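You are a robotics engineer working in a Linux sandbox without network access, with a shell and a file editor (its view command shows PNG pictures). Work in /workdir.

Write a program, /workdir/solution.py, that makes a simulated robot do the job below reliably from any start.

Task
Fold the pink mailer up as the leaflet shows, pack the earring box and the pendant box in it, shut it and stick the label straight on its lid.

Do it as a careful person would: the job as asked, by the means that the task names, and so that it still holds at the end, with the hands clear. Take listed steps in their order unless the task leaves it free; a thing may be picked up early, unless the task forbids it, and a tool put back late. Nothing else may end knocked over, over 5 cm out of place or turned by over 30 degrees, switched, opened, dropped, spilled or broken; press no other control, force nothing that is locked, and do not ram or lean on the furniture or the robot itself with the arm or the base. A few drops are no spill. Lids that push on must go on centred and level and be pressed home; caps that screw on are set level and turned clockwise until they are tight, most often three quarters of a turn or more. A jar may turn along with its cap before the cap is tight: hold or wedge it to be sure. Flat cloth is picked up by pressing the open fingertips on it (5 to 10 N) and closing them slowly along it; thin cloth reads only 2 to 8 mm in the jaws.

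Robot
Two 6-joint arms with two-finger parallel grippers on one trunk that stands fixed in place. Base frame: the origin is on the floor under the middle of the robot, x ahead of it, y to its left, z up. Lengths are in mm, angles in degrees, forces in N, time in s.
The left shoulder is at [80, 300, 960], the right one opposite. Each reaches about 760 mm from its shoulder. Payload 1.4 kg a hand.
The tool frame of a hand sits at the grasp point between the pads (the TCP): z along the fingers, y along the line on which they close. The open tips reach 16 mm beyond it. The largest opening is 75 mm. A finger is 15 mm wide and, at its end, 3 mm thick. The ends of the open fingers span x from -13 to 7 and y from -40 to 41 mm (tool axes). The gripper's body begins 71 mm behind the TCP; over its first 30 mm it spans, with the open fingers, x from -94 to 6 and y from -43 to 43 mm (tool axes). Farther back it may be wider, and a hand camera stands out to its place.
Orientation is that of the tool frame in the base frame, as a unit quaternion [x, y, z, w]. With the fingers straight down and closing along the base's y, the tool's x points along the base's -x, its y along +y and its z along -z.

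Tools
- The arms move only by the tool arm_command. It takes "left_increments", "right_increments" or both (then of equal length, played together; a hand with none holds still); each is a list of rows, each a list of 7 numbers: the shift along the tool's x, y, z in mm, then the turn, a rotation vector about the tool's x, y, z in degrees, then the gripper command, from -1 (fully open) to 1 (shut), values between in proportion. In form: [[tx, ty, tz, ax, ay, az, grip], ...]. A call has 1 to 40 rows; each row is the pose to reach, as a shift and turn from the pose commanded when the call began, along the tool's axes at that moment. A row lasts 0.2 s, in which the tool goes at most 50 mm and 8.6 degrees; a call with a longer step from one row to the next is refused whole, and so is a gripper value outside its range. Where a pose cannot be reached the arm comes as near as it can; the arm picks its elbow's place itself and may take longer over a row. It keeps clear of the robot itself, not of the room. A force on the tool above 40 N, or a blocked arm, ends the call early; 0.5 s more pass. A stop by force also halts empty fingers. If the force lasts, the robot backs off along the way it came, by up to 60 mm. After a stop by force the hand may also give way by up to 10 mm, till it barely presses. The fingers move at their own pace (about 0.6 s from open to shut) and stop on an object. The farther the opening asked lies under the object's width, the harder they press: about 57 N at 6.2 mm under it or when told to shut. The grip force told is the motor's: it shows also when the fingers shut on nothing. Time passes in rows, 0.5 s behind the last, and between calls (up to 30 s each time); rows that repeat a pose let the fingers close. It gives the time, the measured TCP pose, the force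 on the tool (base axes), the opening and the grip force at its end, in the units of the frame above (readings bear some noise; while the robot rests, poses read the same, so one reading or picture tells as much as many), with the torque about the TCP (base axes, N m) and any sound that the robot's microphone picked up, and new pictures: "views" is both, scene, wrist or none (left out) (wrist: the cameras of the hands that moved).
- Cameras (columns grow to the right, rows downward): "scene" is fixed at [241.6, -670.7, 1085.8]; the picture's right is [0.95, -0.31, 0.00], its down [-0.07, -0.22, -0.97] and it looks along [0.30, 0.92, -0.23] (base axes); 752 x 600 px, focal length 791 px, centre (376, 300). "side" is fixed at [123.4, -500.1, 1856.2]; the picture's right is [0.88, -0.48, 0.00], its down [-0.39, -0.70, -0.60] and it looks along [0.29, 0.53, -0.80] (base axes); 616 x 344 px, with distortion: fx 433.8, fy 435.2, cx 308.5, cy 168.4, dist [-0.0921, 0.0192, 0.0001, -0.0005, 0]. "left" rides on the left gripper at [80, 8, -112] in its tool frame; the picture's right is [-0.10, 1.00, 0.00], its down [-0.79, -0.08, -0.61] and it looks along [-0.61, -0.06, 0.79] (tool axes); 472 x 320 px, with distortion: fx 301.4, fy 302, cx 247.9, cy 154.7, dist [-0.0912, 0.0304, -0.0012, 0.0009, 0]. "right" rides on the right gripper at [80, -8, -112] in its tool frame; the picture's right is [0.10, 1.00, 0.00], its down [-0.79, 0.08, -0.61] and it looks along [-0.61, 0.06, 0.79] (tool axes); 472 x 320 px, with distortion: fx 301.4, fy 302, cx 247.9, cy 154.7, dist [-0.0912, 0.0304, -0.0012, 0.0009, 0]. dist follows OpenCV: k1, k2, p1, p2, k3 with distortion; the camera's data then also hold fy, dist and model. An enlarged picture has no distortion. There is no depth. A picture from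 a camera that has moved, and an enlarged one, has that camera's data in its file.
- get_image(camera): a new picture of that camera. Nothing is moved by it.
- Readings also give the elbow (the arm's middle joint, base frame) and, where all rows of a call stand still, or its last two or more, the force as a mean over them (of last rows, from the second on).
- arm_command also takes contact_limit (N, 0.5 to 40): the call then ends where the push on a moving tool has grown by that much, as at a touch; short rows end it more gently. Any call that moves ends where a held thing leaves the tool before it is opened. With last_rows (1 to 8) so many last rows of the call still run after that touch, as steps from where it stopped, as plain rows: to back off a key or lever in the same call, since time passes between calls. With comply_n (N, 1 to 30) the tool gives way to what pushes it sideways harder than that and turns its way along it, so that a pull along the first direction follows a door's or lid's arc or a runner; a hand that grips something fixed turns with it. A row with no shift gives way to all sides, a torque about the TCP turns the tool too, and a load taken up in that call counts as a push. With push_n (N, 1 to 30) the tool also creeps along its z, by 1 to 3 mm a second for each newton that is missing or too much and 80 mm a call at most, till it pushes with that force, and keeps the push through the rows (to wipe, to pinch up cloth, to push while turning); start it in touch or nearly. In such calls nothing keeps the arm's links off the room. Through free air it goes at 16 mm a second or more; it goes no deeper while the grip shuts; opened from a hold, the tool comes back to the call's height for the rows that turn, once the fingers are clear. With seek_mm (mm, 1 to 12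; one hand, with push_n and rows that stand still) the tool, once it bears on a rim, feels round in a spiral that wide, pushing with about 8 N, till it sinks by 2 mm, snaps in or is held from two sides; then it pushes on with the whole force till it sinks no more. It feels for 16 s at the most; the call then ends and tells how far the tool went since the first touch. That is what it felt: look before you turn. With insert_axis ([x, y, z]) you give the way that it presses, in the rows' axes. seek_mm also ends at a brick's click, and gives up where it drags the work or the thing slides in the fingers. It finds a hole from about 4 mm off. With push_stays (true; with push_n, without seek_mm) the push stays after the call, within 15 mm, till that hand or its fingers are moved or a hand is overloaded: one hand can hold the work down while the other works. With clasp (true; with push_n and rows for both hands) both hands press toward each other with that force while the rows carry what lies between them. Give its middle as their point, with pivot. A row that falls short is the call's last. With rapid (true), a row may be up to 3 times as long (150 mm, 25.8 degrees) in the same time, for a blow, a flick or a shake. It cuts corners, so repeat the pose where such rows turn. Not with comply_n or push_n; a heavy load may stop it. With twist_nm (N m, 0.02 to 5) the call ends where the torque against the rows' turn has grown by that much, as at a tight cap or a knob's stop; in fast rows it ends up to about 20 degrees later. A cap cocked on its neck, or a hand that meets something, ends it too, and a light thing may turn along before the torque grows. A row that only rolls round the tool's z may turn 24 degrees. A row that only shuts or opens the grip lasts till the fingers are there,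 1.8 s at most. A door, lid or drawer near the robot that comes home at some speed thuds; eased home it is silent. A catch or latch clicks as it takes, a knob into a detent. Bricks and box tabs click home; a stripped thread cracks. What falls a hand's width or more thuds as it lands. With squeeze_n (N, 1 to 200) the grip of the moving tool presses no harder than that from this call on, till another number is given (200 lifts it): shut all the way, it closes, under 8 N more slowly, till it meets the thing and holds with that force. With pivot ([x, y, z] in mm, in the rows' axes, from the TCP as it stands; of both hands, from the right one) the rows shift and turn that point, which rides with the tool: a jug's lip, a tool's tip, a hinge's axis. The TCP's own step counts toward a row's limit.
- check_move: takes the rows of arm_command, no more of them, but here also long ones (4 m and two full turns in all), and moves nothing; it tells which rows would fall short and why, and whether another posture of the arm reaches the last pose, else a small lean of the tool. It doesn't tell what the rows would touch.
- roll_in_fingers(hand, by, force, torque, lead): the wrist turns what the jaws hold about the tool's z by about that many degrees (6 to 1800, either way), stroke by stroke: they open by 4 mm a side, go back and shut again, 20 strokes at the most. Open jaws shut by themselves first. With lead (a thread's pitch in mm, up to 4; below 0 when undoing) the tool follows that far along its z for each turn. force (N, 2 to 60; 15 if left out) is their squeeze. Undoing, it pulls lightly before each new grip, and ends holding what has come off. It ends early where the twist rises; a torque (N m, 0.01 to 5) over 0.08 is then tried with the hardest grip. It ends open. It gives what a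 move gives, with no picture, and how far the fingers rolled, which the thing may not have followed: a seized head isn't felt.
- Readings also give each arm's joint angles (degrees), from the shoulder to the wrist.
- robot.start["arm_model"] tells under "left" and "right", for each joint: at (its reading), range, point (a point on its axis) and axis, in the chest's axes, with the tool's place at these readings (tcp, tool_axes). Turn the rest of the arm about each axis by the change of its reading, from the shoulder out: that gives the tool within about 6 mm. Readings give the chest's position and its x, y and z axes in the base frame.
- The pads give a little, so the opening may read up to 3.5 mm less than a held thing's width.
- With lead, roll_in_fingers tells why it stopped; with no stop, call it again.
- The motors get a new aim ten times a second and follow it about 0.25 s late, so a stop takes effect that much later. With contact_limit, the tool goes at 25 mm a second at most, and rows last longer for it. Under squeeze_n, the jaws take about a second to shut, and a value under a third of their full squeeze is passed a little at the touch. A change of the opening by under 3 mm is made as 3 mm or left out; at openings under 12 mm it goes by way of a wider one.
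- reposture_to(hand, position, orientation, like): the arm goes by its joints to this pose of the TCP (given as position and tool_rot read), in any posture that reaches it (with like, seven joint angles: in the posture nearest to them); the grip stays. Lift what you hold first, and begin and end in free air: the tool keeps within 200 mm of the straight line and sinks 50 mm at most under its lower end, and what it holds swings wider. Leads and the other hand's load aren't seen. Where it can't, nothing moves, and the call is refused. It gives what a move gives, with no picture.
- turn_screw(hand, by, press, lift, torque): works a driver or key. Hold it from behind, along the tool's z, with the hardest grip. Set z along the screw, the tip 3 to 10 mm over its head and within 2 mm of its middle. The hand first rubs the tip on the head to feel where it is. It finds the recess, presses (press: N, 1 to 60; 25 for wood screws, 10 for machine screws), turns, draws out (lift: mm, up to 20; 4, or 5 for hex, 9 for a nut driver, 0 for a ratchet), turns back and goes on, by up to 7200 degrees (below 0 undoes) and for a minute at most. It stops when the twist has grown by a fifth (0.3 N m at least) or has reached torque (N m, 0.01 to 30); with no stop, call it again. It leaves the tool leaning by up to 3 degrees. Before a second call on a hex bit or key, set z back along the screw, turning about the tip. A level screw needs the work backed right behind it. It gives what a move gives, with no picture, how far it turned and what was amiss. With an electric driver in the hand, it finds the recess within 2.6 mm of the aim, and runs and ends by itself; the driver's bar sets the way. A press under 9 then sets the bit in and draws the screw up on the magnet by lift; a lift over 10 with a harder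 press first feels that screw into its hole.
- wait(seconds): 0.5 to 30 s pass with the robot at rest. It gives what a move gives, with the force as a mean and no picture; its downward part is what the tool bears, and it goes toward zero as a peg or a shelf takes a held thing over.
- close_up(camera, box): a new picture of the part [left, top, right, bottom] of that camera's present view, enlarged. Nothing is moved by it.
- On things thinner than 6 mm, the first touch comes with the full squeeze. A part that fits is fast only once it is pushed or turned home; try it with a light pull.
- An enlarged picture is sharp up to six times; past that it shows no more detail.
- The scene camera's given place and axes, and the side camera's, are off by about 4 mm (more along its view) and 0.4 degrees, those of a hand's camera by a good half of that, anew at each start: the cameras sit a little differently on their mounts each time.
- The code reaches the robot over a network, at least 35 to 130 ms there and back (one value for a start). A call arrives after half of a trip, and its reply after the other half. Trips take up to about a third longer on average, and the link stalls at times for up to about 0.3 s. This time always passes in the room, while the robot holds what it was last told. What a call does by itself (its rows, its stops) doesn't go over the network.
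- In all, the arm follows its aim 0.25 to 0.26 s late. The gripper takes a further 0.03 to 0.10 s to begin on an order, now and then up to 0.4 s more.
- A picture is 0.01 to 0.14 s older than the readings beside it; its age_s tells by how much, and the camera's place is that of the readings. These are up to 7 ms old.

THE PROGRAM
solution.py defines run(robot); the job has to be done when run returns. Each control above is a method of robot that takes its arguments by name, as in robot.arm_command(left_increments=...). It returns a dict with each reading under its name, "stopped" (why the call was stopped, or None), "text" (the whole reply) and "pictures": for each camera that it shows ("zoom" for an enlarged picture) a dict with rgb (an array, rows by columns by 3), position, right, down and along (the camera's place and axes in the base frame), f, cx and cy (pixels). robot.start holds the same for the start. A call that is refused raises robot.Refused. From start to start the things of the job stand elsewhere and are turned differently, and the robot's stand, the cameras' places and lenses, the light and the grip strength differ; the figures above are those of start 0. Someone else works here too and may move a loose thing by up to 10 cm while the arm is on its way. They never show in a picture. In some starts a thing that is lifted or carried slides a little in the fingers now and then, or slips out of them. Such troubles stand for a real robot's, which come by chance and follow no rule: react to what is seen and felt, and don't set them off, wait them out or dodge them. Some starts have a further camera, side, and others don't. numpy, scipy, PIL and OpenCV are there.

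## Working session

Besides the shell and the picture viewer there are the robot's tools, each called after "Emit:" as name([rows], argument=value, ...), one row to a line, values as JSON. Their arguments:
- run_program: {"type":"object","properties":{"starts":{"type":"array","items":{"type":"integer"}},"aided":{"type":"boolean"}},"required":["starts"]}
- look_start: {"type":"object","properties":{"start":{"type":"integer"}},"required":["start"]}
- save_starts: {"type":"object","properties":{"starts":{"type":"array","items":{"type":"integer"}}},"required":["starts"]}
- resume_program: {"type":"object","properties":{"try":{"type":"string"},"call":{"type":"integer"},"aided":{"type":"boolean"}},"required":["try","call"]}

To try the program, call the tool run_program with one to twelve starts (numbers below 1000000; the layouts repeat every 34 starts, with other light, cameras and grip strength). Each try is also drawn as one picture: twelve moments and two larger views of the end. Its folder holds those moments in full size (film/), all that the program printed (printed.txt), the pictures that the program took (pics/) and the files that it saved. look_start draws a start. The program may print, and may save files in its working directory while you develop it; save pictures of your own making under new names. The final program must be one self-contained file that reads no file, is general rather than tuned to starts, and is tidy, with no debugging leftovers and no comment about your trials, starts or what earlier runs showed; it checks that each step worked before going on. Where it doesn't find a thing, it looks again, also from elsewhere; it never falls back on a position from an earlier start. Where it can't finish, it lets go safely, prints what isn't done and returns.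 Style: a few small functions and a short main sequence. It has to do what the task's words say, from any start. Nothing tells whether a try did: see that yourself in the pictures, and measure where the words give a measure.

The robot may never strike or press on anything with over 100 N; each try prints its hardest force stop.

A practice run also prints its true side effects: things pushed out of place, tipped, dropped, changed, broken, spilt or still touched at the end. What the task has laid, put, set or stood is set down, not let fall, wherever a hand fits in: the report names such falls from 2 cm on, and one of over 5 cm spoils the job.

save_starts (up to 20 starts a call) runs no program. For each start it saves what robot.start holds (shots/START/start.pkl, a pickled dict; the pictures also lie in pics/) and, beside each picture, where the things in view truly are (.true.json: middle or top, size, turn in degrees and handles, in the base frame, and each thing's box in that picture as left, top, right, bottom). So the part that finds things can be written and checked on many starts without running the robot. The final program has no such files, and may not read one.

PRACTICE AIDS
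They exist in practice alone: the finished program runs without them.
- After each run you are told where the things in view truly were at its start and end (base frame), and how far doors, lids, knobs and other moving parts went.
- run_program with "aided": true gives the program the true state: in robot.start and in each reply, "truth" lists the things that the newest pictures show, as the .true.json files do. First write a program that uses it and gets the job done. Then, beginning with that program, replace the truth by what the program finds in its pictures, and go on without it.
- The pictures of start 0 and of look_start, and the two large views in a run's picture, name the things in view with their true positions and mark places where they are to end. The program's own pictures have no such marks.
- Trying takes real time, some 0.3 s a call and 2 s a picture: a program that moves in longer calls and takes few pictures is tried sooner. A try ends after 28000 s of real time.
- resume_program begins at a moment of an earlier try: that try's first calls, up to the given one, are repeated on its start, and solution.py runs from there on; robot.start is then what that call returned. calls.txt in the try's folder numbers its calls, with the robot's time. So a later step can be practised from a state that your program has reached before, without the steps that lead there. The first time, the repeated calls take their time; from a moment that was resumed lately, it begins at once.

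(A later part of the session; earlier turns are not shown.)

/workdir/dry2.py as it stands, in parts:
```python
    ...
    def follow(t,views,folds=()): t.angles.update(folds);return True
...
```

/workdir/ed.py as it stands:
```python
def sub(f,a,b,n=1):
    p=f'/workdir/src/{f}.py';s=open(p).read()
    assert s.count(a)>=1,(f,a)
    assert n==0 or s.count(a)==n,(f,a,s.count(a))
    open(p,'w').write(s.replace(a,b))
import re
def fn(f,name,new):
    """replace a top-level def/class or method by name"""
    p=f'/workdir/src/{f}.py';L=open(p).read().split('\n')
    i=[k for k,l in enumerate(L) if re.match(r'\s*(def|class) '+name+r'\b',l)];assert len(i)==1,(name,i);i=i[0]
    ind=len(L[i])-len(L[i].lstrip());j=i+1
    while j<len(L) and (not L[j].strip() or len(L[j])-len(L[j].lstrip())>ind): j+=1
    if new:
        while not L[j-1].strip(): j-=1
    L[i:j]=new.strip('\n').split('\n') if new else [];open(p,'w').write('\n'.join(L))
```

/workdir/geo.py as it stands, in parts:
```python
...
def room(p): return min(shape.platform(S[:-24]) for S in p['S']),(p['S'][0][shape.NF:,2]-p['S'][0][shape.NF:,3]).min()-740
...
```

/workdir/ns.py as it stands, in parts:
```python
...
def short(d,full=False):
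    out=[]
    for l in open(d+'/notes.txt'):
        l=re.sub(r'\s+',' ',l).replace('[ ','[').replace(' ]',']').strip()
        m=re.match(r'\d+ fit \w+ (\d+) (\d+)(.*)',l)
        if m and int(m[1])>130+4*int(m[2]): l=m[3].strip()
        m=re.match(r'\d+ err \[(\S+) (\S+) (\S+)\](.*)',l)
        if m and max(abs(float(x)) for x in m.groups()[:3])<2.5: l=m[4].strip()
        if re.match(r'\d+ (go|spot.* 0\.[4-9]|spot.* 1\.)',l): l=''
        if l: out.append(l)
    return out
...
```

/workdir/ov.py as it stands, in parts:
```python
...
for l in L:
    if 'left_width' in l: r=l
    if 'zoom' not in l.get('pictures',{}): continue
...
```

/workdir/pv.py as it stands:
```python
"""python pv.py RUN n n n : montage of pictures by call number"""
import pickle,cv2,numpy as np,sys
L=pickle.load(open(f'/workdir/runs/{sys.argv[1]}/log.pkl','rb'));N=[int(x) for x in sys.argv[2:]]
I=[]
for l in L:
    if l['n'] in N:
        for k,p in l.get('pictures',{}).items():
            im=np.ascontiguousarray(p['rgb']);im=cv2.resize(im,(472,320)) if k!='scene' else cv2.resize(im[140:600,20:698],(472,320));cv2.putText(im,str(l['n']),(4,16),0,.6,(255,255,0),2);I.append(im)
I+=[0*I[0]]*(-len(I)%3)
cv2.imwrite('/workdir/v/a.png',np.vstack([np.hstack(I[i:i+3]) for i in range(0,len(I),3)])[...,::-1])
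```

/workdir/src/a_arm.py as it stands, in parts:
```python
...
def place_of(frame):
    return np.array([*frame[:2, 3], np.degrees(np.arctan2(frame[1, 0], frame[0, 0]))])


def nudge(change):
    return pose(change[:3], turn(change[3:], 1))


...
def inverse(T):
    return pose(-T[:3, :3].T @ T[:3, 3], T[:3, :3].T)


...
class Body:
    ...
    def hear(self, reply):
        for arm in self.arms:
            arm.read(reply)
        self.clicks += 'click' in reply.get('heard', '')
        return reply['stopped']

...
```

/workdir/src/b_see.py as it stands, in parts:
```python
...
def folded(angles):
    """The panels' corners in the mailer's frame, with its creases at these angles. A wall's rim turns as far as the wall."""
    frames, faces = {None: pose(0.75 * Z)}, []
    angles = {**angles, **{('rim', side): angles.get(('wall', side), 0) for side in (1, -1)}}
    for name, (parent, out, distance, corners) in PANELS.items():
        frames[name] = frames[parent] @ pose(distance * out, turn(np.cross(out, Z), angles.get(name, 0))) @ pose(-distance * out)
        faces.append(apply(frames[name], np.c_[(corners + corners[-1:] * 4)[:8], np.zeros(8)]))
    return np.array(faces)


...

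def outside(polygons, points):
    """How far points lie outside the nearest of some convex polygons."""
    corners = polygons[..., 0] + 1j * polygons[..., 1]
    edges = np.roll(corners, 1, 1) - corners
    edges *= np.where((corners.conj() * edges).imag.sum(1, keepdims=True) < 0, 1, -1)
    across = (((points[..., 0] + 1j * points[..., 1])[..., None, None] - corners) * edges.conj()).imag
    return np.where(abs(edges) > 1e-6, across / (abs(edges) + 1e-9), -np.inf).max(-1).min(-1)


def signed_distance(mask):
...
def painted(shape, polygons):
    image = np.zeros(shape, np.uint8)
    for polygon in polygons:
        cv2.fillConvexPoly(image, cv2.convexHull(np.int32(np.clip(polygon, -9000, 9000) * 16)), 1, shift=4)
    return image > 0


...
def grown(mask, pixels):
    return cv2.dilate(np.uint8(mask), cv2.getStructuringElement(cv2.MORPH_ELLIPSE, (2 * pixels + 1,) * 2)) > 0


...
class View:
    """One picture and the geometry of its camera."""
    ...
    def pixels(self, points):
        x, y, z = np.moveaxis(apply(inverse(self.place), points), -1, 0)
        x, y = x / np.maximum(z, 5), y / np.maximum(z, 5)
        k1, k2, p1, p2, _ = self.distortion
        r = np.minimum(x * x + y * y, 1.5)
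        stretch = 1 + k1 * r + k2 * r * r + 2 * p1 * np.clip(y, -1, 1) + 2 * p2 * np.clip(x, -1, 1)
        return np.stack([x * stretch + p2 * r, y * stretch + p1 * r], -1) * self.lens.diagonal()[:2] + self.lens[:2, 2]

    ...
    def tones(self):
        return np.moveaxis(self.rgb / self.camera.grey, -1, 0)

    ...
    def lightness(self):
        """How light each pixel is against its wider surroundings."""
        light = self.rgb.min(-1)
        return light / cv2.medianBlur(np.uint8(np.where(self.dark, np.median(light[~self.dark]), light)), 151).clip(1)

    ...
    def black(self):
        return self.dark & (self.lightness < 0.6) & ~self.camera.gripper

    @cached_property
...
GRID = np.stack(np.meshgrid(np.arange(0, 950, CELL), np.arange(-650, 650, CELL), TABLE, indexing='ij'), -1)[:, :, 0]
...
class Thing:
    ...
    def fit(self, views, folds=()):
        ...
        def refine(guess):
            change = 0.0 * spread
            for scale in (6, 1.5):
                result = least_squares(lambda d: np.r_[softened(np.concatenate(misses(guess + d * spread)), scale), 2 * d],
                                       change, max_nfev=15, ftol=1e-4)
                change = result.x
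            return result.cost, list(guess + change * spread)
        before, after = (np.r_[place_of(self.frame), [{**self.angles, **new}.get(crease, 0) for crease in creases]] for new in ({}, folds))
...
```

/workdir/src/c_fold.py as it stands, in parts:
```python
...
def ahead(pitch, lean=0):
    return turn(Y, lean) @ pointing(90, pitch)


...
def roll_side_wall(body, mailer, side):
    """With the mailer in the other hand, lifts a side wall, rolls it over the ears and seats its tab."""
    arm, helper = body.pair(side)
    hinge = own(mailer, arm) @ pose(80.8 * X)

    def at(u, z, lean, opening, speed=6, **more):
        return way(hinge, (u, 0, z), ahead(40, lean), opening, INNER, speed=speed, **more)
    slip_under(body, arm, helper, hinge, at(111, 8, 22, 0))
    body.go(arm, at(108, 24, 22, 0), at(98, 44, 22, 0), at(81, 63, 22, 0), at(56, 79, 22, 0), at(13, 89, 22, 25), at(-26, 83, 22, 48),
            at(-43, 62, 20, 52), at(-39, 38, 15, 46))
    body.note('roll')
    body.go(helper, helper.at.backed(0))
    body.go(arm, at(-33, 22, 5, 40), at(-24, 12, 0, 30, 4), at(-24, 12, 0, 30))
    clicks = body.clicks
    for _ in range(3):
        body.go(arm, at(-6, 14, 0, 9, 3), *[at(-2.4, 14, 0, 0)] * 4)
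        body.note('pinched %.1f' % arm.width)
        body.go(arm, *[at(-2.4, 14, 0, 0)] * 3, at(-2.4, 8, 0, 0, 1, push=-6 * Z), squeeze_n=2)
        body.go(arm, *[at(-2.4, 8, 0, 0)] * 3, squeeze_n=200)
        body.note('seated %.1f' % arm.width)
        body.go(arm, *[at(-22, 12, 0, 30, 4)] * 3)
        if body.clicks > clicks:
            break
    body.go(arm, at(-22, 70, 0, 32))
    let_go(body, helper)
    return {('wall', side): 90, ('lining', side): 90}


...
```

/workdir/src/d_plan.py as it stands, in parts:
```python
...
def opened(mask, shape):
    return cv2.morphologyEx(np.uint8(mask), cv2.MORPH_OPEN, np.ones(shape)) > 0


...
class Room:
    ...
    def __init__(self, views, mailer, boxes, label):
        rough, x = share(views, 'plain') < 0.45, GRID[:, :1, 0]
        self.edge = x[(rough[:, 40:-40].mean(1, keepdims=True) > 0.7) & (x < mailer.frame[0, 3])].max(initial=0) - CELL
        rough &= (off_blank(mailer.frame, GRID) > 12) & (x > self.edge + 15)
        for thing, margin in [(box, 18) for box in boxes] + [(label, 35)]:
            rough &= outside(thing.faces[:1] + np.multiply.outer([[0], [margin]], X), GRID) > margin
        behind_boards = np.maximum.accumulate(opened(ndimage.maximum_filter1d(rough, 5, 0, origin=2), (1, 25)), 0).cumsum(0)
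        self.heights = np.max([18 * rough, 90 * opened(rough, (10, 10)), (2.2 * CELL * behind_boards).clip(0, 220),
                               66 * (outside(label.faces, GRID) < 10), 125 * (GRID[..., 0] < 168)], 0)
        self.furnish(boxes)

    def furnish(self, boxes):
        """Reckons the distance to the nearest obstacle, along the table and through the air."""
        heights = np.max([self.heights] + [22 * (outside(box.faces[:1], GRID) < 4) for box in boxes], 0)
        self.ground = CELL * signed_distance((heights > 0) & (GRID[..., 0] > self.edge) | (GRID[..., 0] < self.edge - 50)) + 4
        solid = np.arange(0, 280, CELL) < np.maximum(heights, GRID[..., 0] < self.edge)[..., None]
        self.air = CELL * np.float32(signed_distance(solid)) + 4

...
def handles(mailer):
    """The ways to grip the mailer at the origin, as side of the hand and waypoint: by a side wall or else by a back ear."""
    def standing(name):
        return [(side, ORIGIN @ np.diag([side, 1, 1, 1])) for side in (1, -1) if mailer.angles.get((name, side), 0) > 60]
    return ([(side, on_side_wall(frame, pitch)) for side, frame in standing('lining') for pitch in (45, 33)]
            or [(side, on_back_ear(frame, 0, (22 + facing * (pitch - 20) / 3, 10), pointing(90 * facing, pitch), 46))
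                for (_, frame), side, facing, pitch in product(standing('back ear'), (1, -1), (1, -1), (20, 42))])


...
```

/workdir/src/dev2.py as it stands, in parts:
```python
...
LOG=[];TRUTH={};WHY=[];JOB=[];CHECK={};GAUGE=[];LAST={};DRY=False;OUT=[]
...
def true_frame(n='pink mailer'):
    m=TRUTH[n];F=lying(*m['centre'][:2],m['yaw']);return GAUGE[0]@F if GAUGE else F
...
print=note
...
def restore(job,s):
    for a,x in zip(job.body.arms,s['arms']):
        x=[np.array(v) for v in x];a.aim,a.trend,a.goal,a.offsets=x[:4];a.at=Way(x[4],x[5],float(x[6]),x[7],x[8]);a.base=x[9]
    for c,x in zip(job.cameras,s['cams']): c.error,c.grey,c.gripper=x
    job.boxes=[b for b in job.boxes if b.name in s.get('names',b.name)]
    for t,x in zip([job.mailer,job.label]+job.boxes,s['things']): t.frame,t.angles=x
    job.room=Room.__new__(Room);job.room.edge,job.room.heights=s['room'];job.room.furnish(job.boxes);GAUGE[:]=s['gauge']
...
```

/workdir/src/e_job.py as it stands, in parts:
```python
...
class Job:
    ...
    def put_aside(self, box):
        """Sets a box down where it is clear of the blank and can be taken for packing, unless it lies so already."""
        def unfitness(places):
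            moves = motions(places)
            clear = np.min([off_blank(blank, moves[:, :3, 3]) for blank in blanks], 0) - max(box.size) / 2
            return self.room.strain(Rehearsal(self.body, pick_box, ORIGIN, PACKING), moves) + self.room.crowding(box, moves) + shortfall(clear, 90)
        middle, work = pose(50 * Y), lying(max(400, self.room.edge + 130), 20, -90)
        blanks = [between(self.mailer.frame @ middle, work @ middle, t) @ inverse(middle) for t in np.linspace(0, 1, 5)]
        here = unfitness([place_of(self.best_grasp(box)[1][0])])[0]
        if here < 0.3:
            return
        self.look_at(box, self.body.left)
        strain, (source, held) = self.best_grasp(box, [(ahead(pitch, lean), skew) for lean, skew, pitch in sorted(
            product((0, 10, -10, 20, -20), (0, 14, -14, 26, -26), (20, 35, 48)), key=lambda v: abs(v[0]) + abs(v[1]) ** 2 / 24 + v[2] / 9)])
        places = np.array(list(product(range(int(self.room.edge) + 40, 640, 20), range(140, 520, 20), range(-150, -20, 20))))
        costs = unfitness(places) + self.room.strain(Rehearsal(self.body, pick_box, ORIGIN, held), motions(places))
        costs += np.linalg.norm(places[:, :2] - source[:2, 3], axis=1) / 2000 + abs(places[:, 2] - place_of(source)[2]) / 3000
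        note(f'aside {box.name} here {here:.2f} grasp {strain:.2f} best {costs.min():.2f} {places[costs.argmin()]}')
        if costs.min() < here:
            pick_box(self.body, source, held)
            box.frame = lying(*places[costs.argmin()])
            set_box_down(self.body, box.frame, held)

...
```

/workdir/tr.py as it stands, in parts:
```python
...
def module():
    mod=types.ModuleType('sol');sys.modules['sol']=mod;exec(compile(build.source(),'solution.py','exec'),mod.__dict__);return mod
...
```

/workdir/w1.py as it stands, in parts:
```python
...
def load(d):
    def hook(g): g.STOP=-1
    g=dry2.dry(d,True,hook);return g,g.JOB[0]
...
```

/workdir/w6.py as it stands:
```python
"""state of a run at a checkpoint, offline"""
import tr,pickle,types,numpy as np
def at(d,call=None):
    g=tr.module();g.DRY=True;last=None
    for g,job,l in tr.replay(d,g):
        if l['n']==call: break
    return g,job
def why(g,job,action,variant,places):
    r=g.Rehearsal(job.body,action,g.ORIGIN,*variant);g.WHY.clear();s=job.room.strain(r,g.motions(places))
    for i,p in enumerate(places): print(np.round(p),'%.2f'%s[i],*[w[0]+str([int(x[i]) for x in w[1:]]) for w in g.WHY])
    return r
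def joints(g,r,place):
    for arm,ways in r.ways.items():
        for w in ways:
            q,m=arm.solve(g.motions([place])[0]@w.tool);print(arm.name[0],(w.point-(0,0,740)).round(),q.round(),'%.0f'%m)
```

View /workdir/v/a.png

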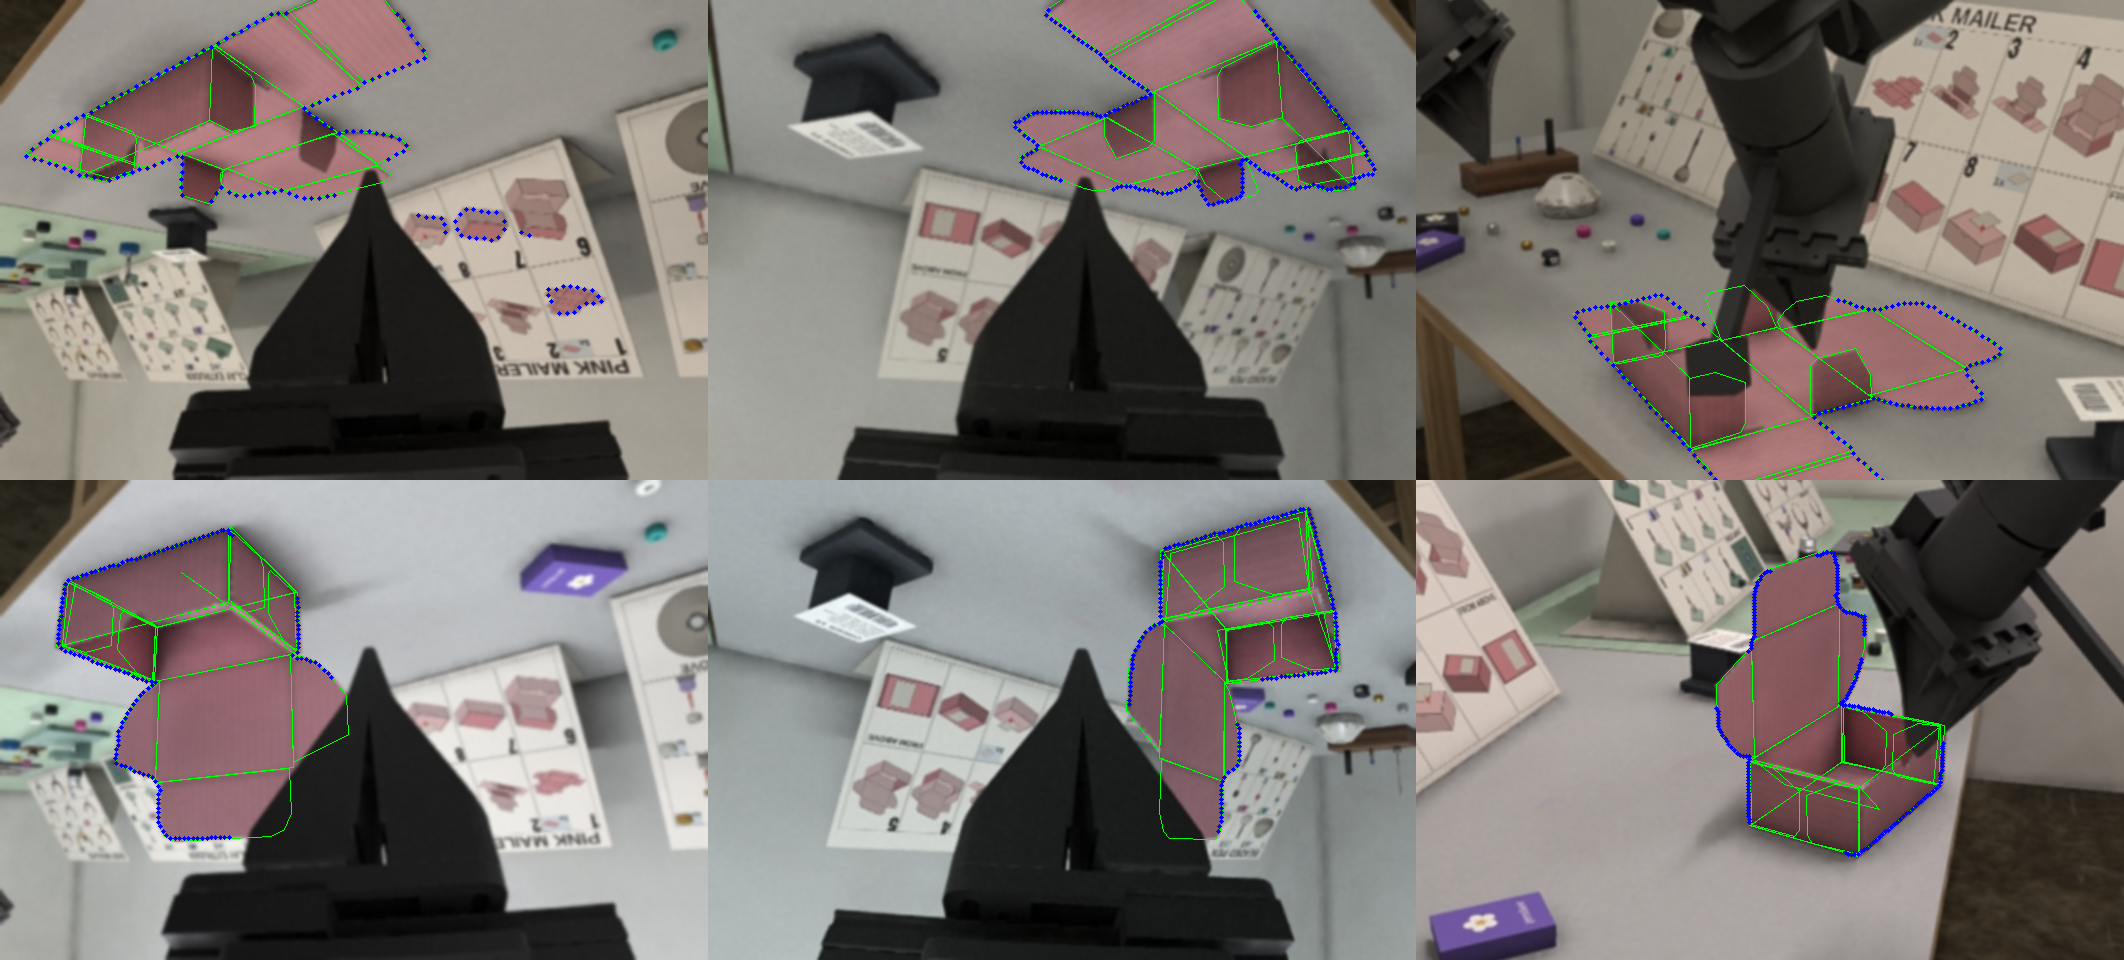

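```bash
cd /workdir && cat > /tmp/e.py <<'EOF'
from ed import *
fn('b_see','outside','''
def outside(polygons, points):
    """How far points lie outside the nearest of some convex polygons."""
    corners = polygons[..., 0] + 1j * polygons[..., 1]
    edges = np.roll(corners, 1, 1) - corners
    offsets = ((points[..., 0] + 1j * points[..., 1])[..., None, None] - corners) * np.exp(-1j * np.angle(edges))
    beyond = offsets.imag * abs(edges) * (corners.conj() * edges).imag.sum(1, keepdims=True) < 0
    return (abs(offsets - offsets.real.clip(0, abs(edges))).min(-1) * np.where(beyond.any(-1), 1, -1)).min(-1)
''')
sub('b_see','''A wall's rim turns as far as the wall."""''','''A wall's rim and lining turn as far as the wall."""''')
sub('b_see',"{('rim', side): angles.get(('wall', side), 0) for side in (1, -1)}","{(name, side): angles.get(('wall', side), 0) for name in ('rim', 'lining') for side in (1, -1)}")
sub('b_see',"return result.cost, list(guess + change * spread)","return result.cost + abs(guess - after).max() / 3, list(guess + change * spread)")
sub('c_fold',"return {('wall', side): 90, ('lining', side): 90}","return {('wall', side): 90}")
sub('d_plan',"standing('lining')","standing('wall')")
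EOF
PYTHONPATH=. python /tmp/e.py; time python w8.py 088_start1 151 152 153 "{('back ear',-1):90}" | cut -c1-150;  python w8.py 088_start4 211 212 213 "{('wall',-1):90}" | cut -c1-150; python ns.py 088 8 24 | cut -c1-3000
```

```text
cost 342.9 12 [ 0.31 -0.11 -0.1   0.47 -0.41  1.27  1.3   0.29]
cost 239.1 6 [ 0.32 -0.1  -0.11  0.43 -0.4   0.95  1.03  0.27]
cost 351.2 15 [ 0.32 -0.12 -0.1   0.48 -0.42  1.38  1.3   2.07]
cost 247.6 7 [ 0.32 -0.1  -0.11  0.43 -0.4   1.06  1.03  2.06]
cost 1068.5 11 [ 0.31 -0.11 -0.09  0.45 -0.39  1.3   1.29  0.16]
cost 356.9 13 [ 0.31 -0.1  -0.1   0.42 -0.38  0.94  0.99  0.07]
0 fit pink 494 0  F91 lFE96 lBE96 rFE96 rBE91 M462,-70,-98
{('back ear', 1): 90, 'front': 92, ('front ear', 1): 90, ('front ear', -1): 90, ('back ear', -1): 90} True {('back ear', 1): np.float64(92.13029544346
cost 382.6 5 [ 0.07 -0.38 -0.02 -0.   -0.02  0.01  0.    0.    0.27 -0.09  0.   -0.02]
cost 239.8 5 [ 0.07 -0.36 -0.01 -0.   -0.01  0.01 -0.   -0.    0.27 -0.08  0.   -0.01]
cost 3714.3 8 [ 0.03 -0.41  0.01 -0.   -0.01  0.04  0.   -0.    0.24  0.04  0.    0.44]
cost 738.4 4 [ 0.06 -0.39 -0.01  0.   -0.03  0.02  0.   -0.    0.25 -0.03  0.    0.41]
cost 8157.0 9 [ 0.08 -0.4  -0.03  0.   -0.03  0.02 -0.    0.    0.27 -0.05  0.    0.2 ]
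cost 1118.6 4 [ 0.1  -0.35 -0.03  0.   -0.    0.   -0.    0.    0.28 -0.15  0.    0.18]
0 fit pink 487 2  F89 B89 lFE89 lBE89 lO90 lT88 lI91 rFE90 rBE90 rO90 rT87 rI92 M435,31,-110
{('back ear', -1): 90, 'front': 92, ('front ear', 1): 90, ('front ear', -1): 90, ('back ear', 1): 90, 'back': 88, ('wall', 1): 90, ('lining', 1): 90, 
== 088_start24 47 calibrated 0.96 | 49 fit earr 126 0 M481,-43,42 | 49 aside earring box here 1.49 grasp 0.00 best 0.63 [270 200 -150] | 52 box 48.3 | 53 box 48.3 | 57 fit pend 126 0 | 57 aside pendant box here 46.03 grasp 3.48 best 1.08 [630 200 -70] | 57 unreachable left [401. 256. 820.] [20. 51. 74. 94. 122. 116.] 0 | 60 box 0.0 | 60 put the pendant box aside: the left fingers stand 0.0 mm apart | 61 unreachable left [406. 245. 795.] [22. 57. 71. 94. 122. 123.] 0 | 72 aside pendant box here 46.82 grasp 0.15 best 1.09 [630 200 -70] | 75 box 0.0 | 75 put the pendant box aside: the left fingers stand 0.0 mm apart | 76 unreachable left [384. 228. 825.] [27. 48. 79. 93. 124. 121.] 1 | 86 fit pend 126 65 | 86 aside pendant box here 35.84 grasp 0.00 best 1.10 [630 200 -70] | 89 box 0.0 | 89 put the pendant box aside: the left fingers stand 0.0 mm apart | 89 GAVE UP put the pendant box aside
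== 088_start8 47 calibrated 0.91 | M508,131,-155 | 52 crease a back ear 0.17 [-1, 42, -1, 1, -140, 104, 49] | 56 edge [42.2 -3.7 -2.3] M513,133,-155 | 57 pried [10.6 1.1 26.8] M517,134,-155 | 61 flat [-32.8 -10.8 -0.2] | 69 crease a back ear: the pictures do not show it done | 78 crease a back ear 0.17 [-1, 42, -1, 1, -140, 104, 49] | 82 edge [46.6 -1.3 -2.7] | 83 pried [30.2 1.3 33.8] rBE50 | 87 flat [-33.8 -6.3 3.6] rBE172 | rBE95 | 95 room here 150.51 best 0.00 of 372 | 95 slide left [518. 133. -154.] [428. 118. -84.] | rBE90 M427,118,-85 | 111 stand the front wall up 0.00 [-1, 15] | 113 held 0.0 [74.3 36.2 2.7] rBE75 M428,122,-84 | 113 stand the front wall up: the right fingers stand 0.0 mm apart | M429,118,-84 | 122 stand the front wall up 0.00 [-1, 15] | 124 held 0.0 [74.6 38. 3.9] M430,121,-84 | 124 stand the front wall up: the right fingers stand 0.0 mm apart | 133 stand the front wall up 0.00 [-1, 15] | 135 held 0.2 [73.6 38.1 3.3] | 135 stand the front wall up: the right fingers stand 0.2 mm apart | 135 GAVE UP stand the front wall up
real	0m49.447s
user	0m46.756s
sys	0m3.703s
```

```bash
cd /workdir && cat > /tmp/e.py <<'EOF'
from ed import *
sub('b_see',"beyond = offsets.imag * abs(edges) * (corners.conj() * edges).imag.sum(1, keepdims=True) < 0","beyond = offsets.imag * np.copysign(abs(edges), (corners.conj() * edges).imag.sum(1, keepdims=True)) < 0")
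EOF
PYTHONPATH=. python /tmp/e.py; python pv.py 088_start24 4 49 57 70 72 86; python tr.py 088_start24 57 89 'pendant box' | grep arm; grep -h "pendant" runs/088_start24/printed.txt | head -3;  python - <<'EOF'
import pickle
L=pickle.load(open('/workdir/runs/088_start24/log.pkl','rb'))
last=None
for l in L:
    for t in l.get('truth',[]):
        if t['name']=='pendant box' and (t['centre'],t['yaw'])!=last: last=(t['centre'],t['yaw']);print(l['n'],last)
EOF
```

```text
58 arm l[-8.  10.3 40.5] want[ 1. -3. 48.] w74.1 g0.1 f[-1. -3.  1.]  
59 arm l[-24.7   2.8  17.3] want[-19.   6.  11.] w0.0 g14.7 f[ 1. -3.  0.]  
60 arm l[-34.   10.8  28.6] want[-24.   6.  36.] w0.0 g14.3 f[-0. -1. -4.]  
61 arm l[-34.2  11.4  28.6] want[-24.   6.  36.] w30.0 g0.1 f[-1.  1. -3.]  
62 arm l[-63.5  75.6  55.3] want[-23.  29.  85.] w30.0 g0.1 f[ 1. -4. -1.]  
63 arm r[247.9 327.1 134.8] want[247. 326. 135.] w30.0 g0.1 f[-3. -1. -0.]  
64 arm r[257.  324.6 164.2] want[258. 324. 163.] w30.0 g0.0 f[-0.  1. -3.]  
65 arm l[  0.8  55.4 152. ] want[  2.  56. 150.] w0.0 g40.0 f[-3.  2. -0.]  
66 arm l[  0.7  57.1 152.5] want[  2.  56. 150.] w0.0 g39.9 f[-3.  2.  1.]  
67 arm r[211.1 486.6 149.1] want[212. 487. 150.] w0.0 g40.0 f[ 3. -3. -0.]  
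71 arm l[-33.7 -68.3  80.4] want[-33. -70.  80.] w0.0 g40.6 f[ 0. -0.  2.]  
73 arm l[ 0.5 -2.5 48. ] want[ 0. -3. 48.] w74.9 g0.2 f[-0. -0.  1.]  
74 arm l[-31.7   6.   13. ] want[-27.   8.  11.] w0.0 g24.4 f[-1. -1.  1.]  
75 arm l[-31.8   6.4  36.5] want[-27.   8.  36.] w0.0 g24.5 f[-1.  0. -2.]  
76 arm l[-31.5   6.1  38.2] want[-27.   8.  36.] w30.0 g0.0 f[-0.  0. -2.]  
77 arm l[-40.4  46.   71.7] want[-26.  32.  85.] w30.0 g0.0 f[-1. -1. -3.]  
78 arm r[129.  519.4 151.1] want[132. 518. 150.] w30.0 g0.1 f[ 2. -2. -1.]  
79 arm r[150.  521.3 175.1] want[150. 522. 174.] w30.0 g0.0 f[-0. -1. -2.]  
80 arm l[-31.8  69.6 153. ] want[-32.  67. 150.] w0.0 g40.3 f[-4.  2.  1.]  
81 arm r[132.5 519.3 150.2] want[132. 518. 150.] w0.0 g40.3 f[0. 2. 2.]  
85 arm l[-30.9 -67.1  80.1] want[-30. -68.  80.] w0.0 g39.5 f[1. 0. 2.]  
87 arm l[ 0.6 -1.7 48.9] want[ 0. -3. 48.] w74.9 g0.0 f[ 1. -1.  3.]  
88 arm l[-27.3   5.1  13.2] want[-25.   7.  11.] w0.0 g24.6 f[-0. -1.  0.]  
89 arm l[-30.    6.7  37.6] want[-25.   7.  36.] w0.0 g24.6 f[-1. -0. -3.]  
89 GAVE UP put the pendant box aside  
0 ([409.0, 251.0, 749.0], -147.0)
59 ([387.0, 250.0, 749.0], -153.0)
60 ([383.0, 248.0, 749.0], -154.0)
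74 ([353.0, 249.0, 749.0], -160.0)
88 ([326.0, 253.0, 749.0], -167.0)
```

View /workdir/v/a.png

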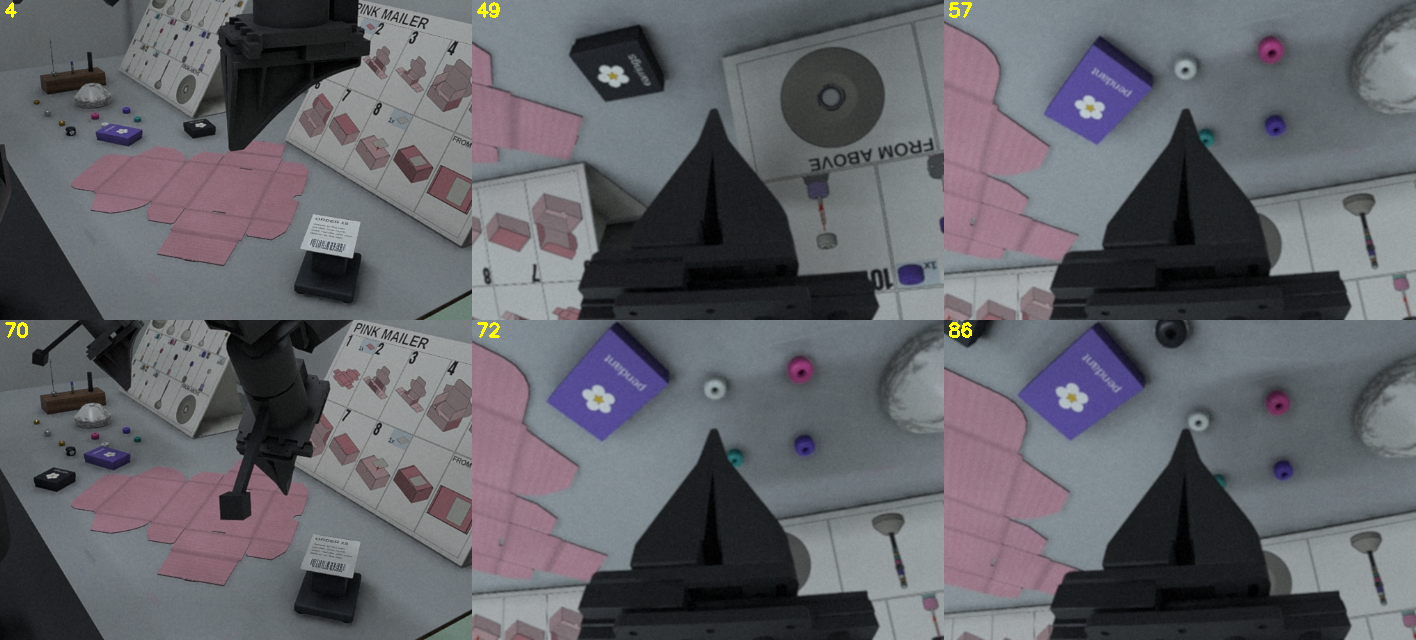

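```bash
cd /workdir && cat w7.py; cat > /tmp/a.py <<'EOF'
import w6,w7,numpy as np,cv2
g,job=w6.at('088_start24',57)
H=job.room.heights
im=cv2.applyColorMap(np.uint8(np.clip(H*3.,0,255)),cv2.COLORMAP_VIRIDIS)
im=cv2.resize(im,None,fx=8,fy=8,interpolation=cv2.INTER_NEAREST)
def px(p): return np.int32(((p-g.GRID[0,0])[...,:2]/5+.5)*8)[...,::-1].copy()
for t in job.boxes+[job.mailer]:
    for f in t.faces: cv2.polylines(im,[px(f)],True,(255,255,255),1)
cv2.imwrite('v/a.png',im[240:1200,900:2000][::-1,::-1])
b=job.boxes[0];job.room.furnish([])
for yaw in (0,180):
  for p in (20,35,48):
    w6.why(g,job,g.pick_box,(g.ahead(p),),[g.place_of(b.frame)+(0,0,yaw)])
EOF
PYTHONPATH=. python /tmp/a.py
```

```text
import numpy as np,cv2
def draw(g,job,places=(),dots=(),name='a'):
    h=job.room.heights;im=cv2.resize(np.uint8(np.dstack([255-h.clip(0,220)-30*(h>0)]*3)),None,fx=4,fy=4,interpolation=0)
    P=lambda p:np.int32((np.asarray(p)[...,:2]-g.GRID[0,0,:2])[...,::-1]*0.8)
    im[int(job.room.edge*.8)]=(0,128,0)
    for t,c in zip([job.mailer,job.label]+job.boxes,((200,0,255),(0,160,160),(255,0,100),(0,0,0))): cv2.polylines(im,list(P(t.faces)),True,c)
    for p in places: cv2.polylines(im,list(P(g.apply(g.lying(*p),job.mailer.shape()))),True,(0,0,255))
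    for p in dots: cv2.circle(im,tuple(map(int,P(p))),1,(255,0,0),-1)
    cv2.imwrite(f'v/{name}.png',im[::-1,::-1][60:660,80:960])Traceback (most recent call last):
  File "/tmp/a.py", line 1, in <module>
    import w6,w7,numpy as np,cv2
  File "/workdir/w7.py", line 1, in <module>
    import numpy as np,cv2
ModuleNotFoundError: No module named 'cv2'
```

View /workdir/v/a.png

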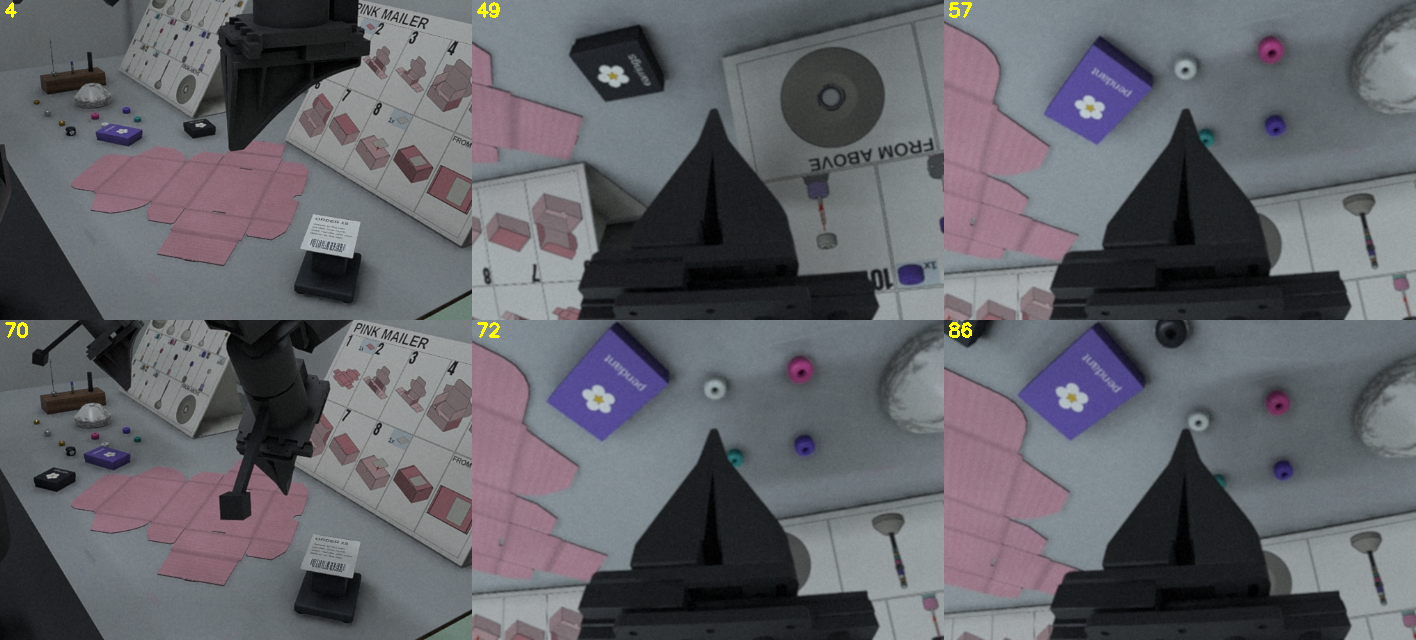

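```bash
cd /workdir && python - < /tmp/a.py
```

```text
[403. 252.  33.] 35.44 l[-12, -50]
[403. 252.  33.] 38.95 l[-21, -25]
[403. 252.  33.] 53.73 l[-29, -5]
[403. 252. 213.] 50.67 l[48, -85]
[403. 252. 213.] 55.31 l[37, -90]
[403. 252. 213.] 58.35 l[30, -92]
```

View /workdir/v/a.png

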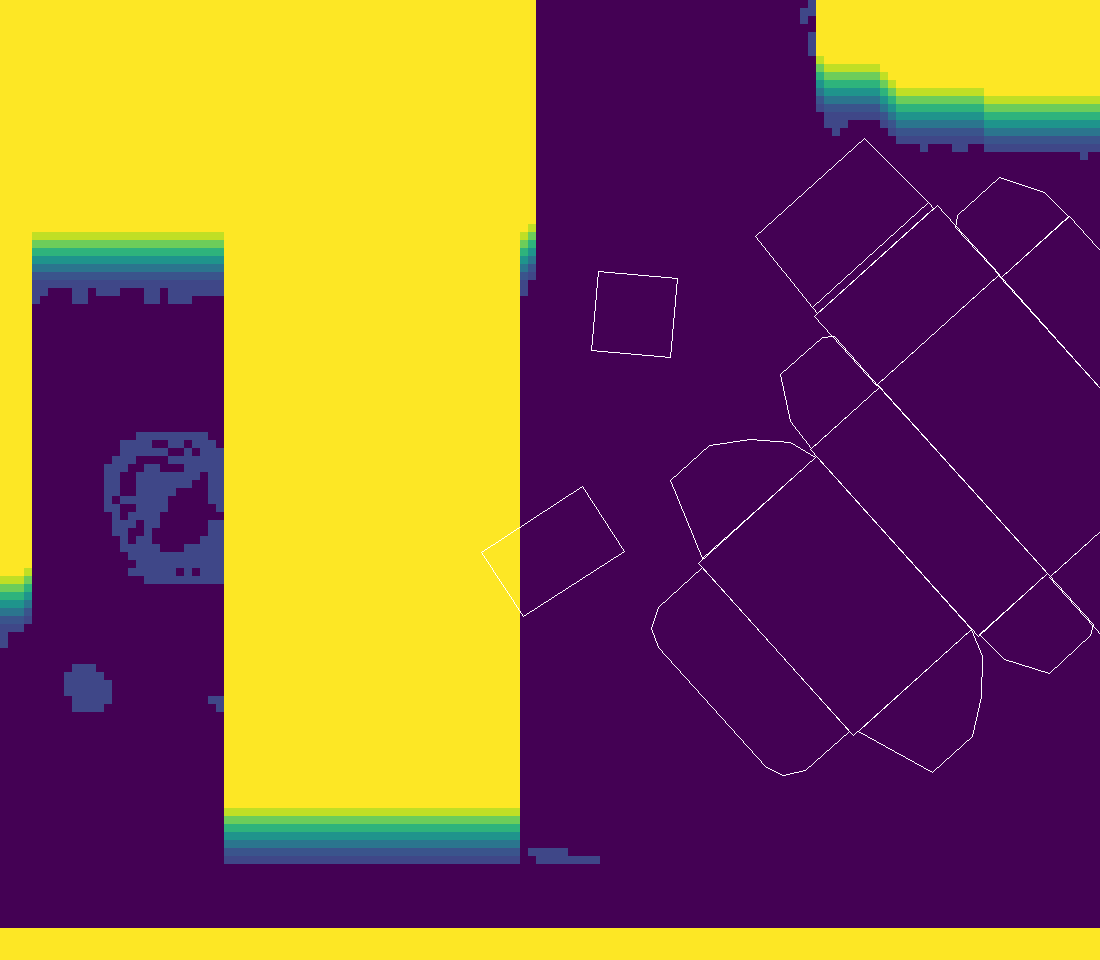

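```bash
cd /workdir && cat rooms.py | head -40; ls runs | awk -F_ '{print $1}' | uniq -c | tail -12; df -h /workdir | tail -1; python - <<'EOF'
import pickle,glob
for d in sorted(glob.glob('runs/088*/check.pkl')):
    C=pickle.load(open(d,'rb'));print(d,C[min(C)]['room'][0])
EOF
```

```text
import sys,numpy as np,cv2,dry2,pickle
def draw(g,job):
    h=job.room.heights;im=cv2.applyColorMap(np.uint8(np.clip(h*1.1,0,255)),cv2.COLORMAP_JET);im[h==0]=235
    im[g.GRID[...,0]<job.room.edge]//=2
    im=cv2.resize(im,None,fx=2,fy=2,interpolation=cv2.INTER_NEAREST)
    for t,c in zip([job.mailer,job.label]+job.boxes,((180,100,255),(0,160,0),(160,0,120),(0,0,0))):
        for f in t.faces: cv2.polylines(im,[np.int32((f[:,[1,0]]-g.GRID[0,0,[1,0]])/g.CELL*2)],True,c,1)
    return np.ascontiguousarray(im[::-1,::-1])
if __name__=='__main__':
    I=[]
    for d in sys.argv[1:]:
        def hook(g): g.STOP=-1;g.clear_table=lambda j:0
        g=dry2.dry(d,True,hook);im=draw(g,g.JOB[0]);cv2.putText(im,d,(5,370),0,0.6,(255,255,255),2);I.append(im)
    while len(I)%3: I.append(I[0]*0)
    cv2.imwrite('v/rooms.png',np.vstack([np.hstack(I[i:i+3]) for i in range(0,len(I),3)]))
      1 077
      1 078
      1 079
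      1 080
      1 081
      1 082
      1 083
      1 084
      1 085
      1 086
      1 087
     12 088
/dev/vda        252G  4.8G   77G   6% /
runs/088_start0/check.pkl 340.0
runs/088_start1/check.pkl 340.0
runs/088_start13/check.pkl 235.0
runs/088_start2/check.pkl 240.0
runs/088_start20/check.pkl 335.0
runs/088_start24/check.pkl 190.0
runs/088_start29/check.pkl 395.0
runs/088_start4/check.pkl 335.0
runs/088_start5/check.pkl 285.0
runs/088_start6/check.pkl 190.0
runs/088_start8/check.pkl 240.0
```

```bash
cd /workdir && cat > /tmp/e.py <<'EOF'
from ed import *
sub('d_plan',"opened(ndimage.maximum_filter1d(rough, 5, 0, origin=2), (1, 25)), 0)","opened(ndimage.maximum_filter1d(rough & (x > self.edge + 100), 5, 0, origin=2), (1, 25)), 0)")
sub('e_job',"product((0, 10, -10, 20, -20),","product((0, 10, -10),")
EOF
python - < /tmp/e.py; cat > /tmp/a.py <<'EOF'
import tr,numpy as np,cv2,glob,pickle,types
g=tr.module();S=[]
for d in sorted(glob.glob('runs/088*/log.pkl')):
    L=pickle.load(open(d,'rb'));C=pickle.load(open(d.replace('log','check'),'rb'))
    job=g.Job(types.SimpleNamespace(start=L[0]));g.TRUTH.clear();k=0
    N=[int(l.split()[0]) for l in open(d.replace('log.pkl','notes.txt')) if 'fit earr' in l and int(l.split()[0])>47]
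    N=sorted(set(N))[:4]
    for l in L[1:]:
        for t in l.get('truth',[]): g.TRUTH[t['name']]=t
        if l['n'] in N:
            g.restore(job,dict(C[min(C)],arms=l['state']));v=g.View(job.cameras[0],l['pictures']['left'])
            b=job.boxes[1];b.frame=g.true_frame('earring box');m=g.painted(v.shape,v.pixels(b.faces));inner=~g.grown(~m,4);ring=g.grown(m,14)&~g.grown(m,6)
            t=v.tones.max(0)
            print(d[9:-8],l['n'],np.percentile(t[inner],(10,50,65)).round(2),np.percentile(t[ring],(3,20,50)).round(2),np.percentile(v.lightness[inner],(10,50,65)).round(2),np.percentile(v.lightness[ring],(3,20,50)).round(2))
        elif 'left_width' in l: job.body.hear(l)
EOF
python - < /tmp/a.py
```

```text
start0 57 [0.23 0.39 0.4 ] [0.72 0.96 1.11] [0.2  0.35 0.35] [0.69 0.89 1.  ]
start0 259 [0.19 0.35 0.36] [0.73 0.83 0.96] [0.19 0.33 0.34] [0.76 0.85 0.93]
start1 58 [0.18 0.27 0.27] [0.34 0.73 0.85] [0.19 0.29 0.3 ] [0.36 0.8  0.93]
start13 309 [0.19 0.34 0.35] [0.72 0.87 1.  ] [0.18 0.33 0.34] [0.73 0.86 0.96]
start2 57 [0.2  0.38 0.39] [0.71 0.97 1.09] [0.17 0.34 0.35] [0.68 0.9  0.99]
start2 247 [0.16 0.35 0.35] [0.57 0.89 0.98] [0.15 0.31 0.32] [0.56 0.89 0.95]
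start2 262 [0.17 0.36 0.37] [0.57 0.94 1.04] [0.15 0.31 0.32] [0.54 0.9  0.96]
start2 277 [0.18 0.26 0.26] [0.44 0.72 0.78] [0.18 0.25 0.26] [0.43 0.74 0.82]
start20 49 [0.2  0.34 0.35] [0.66 0.82 0.99] [0.2  0.34 0.34] [0.71 0.86 1.01]
start20 236 [0.36 0.4  0.41] [0.45 0.63 0.95] [0.36 0.41 0.43] [0.32 0.5  0.96]
start24 49 [0.2  0.32 0.33] [0.62 0.83 0.98] [0.18 0.29 0.3 ] [0.65 0.83 0.96]
start29 49 [0.17 0.33 0.33] [0.65 0.81 1.  ] [0.18 0.33 0.34] [0.71 0.85 0.94]
start29 286 [0.19 0.31 0.32] [0.73 0.82 0.91] [0.19 0.32 0.32] [0.81 0.9  0.96]
start4 49 [0.26 0.35 0.36] [0.58 0.8  0.93] [0.26 0.36 0.36] [0.65 0.85 0.98]
start5 49 [0.18 0.28 0.29] [0.63 0.81 0.99] [0.19 0.32 0.33] [0.74 0.86 0.95]
start5 235 [0.14 0.29 0.3 ] [0.61 0.76 0.87] [0.16 0.31 0.32] [0.65 0.87 0.96]
start6 57 [0.2  0.33 0.34] [0.68 0.85 0.94] [0.2  0.33 0.33] [0.73 0.91 0.99]
start6 301 [0.22 0.34 0.35] [0.61 0.8  0.88] [0.21 0.33 0.34] [0.54 0.83 0.91]
```

```bash
cd /workdir && cat > /tmp/e.py <<'EOF'
from ed import *
sub('b_see',"        return self.dark & (self.lightness < 0.6) & ~self.camera.gripper\n","        black = self.dark & (self.lightness < 0.5) & ~self.camera.gripper\n        return black & ndimage.binary_opening(ndimage.binary_fill_holes(black), iterations=2)\n")
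EOF
python - < /tmp/e.py; cat > /tmp/a.py <<'EOF'
import tr,numpy as np,cv2,glob,pickle,types
g=tr.module();S=[];g.LOG.append({'n':0})
for d in sorted(glob.glob('runs/088*/log.pkl')):
    L=pickle.load(open(d,'rb'));C=pickle.load(open(d.replace('log','check'),'rb'))
    job=g.Job(types.SimpleNamespace(start=L[0]));g.TRUTH.clear();k=0
    N=[int(l.split()[0]) for l in open(d.replace('log.pkl','notes.txt')) if 'fit earr' in l and int(l.split()[0])>47]
    N=sorted(set(N))[:4]
    for l in L[1:]:
        for t in l.get('truth',[]): g.TRUTH[t['name']]=t
        if l['n'] in N:
            g.restore(job,dict(C[min(C)],arms=l['state']));v=g.View(job.cameras[0],l['pictures']['left'])
            b=job.boxes[1];T=g.true_frame('earring box');b.frame=T@g.nudge((3,-2,0,0,0,5));ok=b.follow([v])
            print(d[9:-8],l['n'],ok,g.OUT[-1][:18],g.place_of(g.inverse(T)@b.frame).round(1))
        elif 'left_width' in l: job.body.hear(l)
EOF
python - < /tmp/a.py; python pv.py 088_start20 236 49
```

```text
start0 57 True 0 fit earr 127 0   [ 0.2 -1.5  0.2]
start0 259 True 0 fit earr 118 0   [1.6 0.2 0.2]
start1 58 True 0 fit earr 167 0   [-2.8  2.7 -0.4]
start13 309 True 0 fit earr 109 0   [ 2.4 -0.3  1.3]
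start2 57 True 0 fit earr 127 0   [ 1.6  1.6 -0.9]
start2 247 True 0 fit earr 113 0   [-0.8 -0.3  0.8]
start2 262 True 0 fit earr 114 0   [-1.5 -1.   0.5]
start2 277 True 0 fit earr 123 0   [-2.3 -0.4 -0.5]
start20 49 True 0 fit earr 118 0   [2.  3.  1.9]
start20 236 True 0 fit earr 151 0   [ 0.5  5.3 -1.2]
start24 49 True 0 fit earr 124 0   [ 1.7 -3.1  0.4]
start29 49 True 0 fit earr 125 0   [-2.2  0.9 -0.2]
start29 286 True 0 fit earr 111 0   [-2.6 -0.5  0.8]
start4 49 True 0 fit earr 125 0   [ 2.8 -3.3  0.9]
start5 49 True 0 fit earr 111 0   [-1.1  1.2 -2.6]
start5 235 True 0 fit earr 112 0   [-0.9 -1.9  2.9]
start6 57 True 0 fit earr 115 0   [-1.4  0.6  0.5]
start6 301 True 0 fit earr 118 0   [ 0.5 -1.3  0.3]
```

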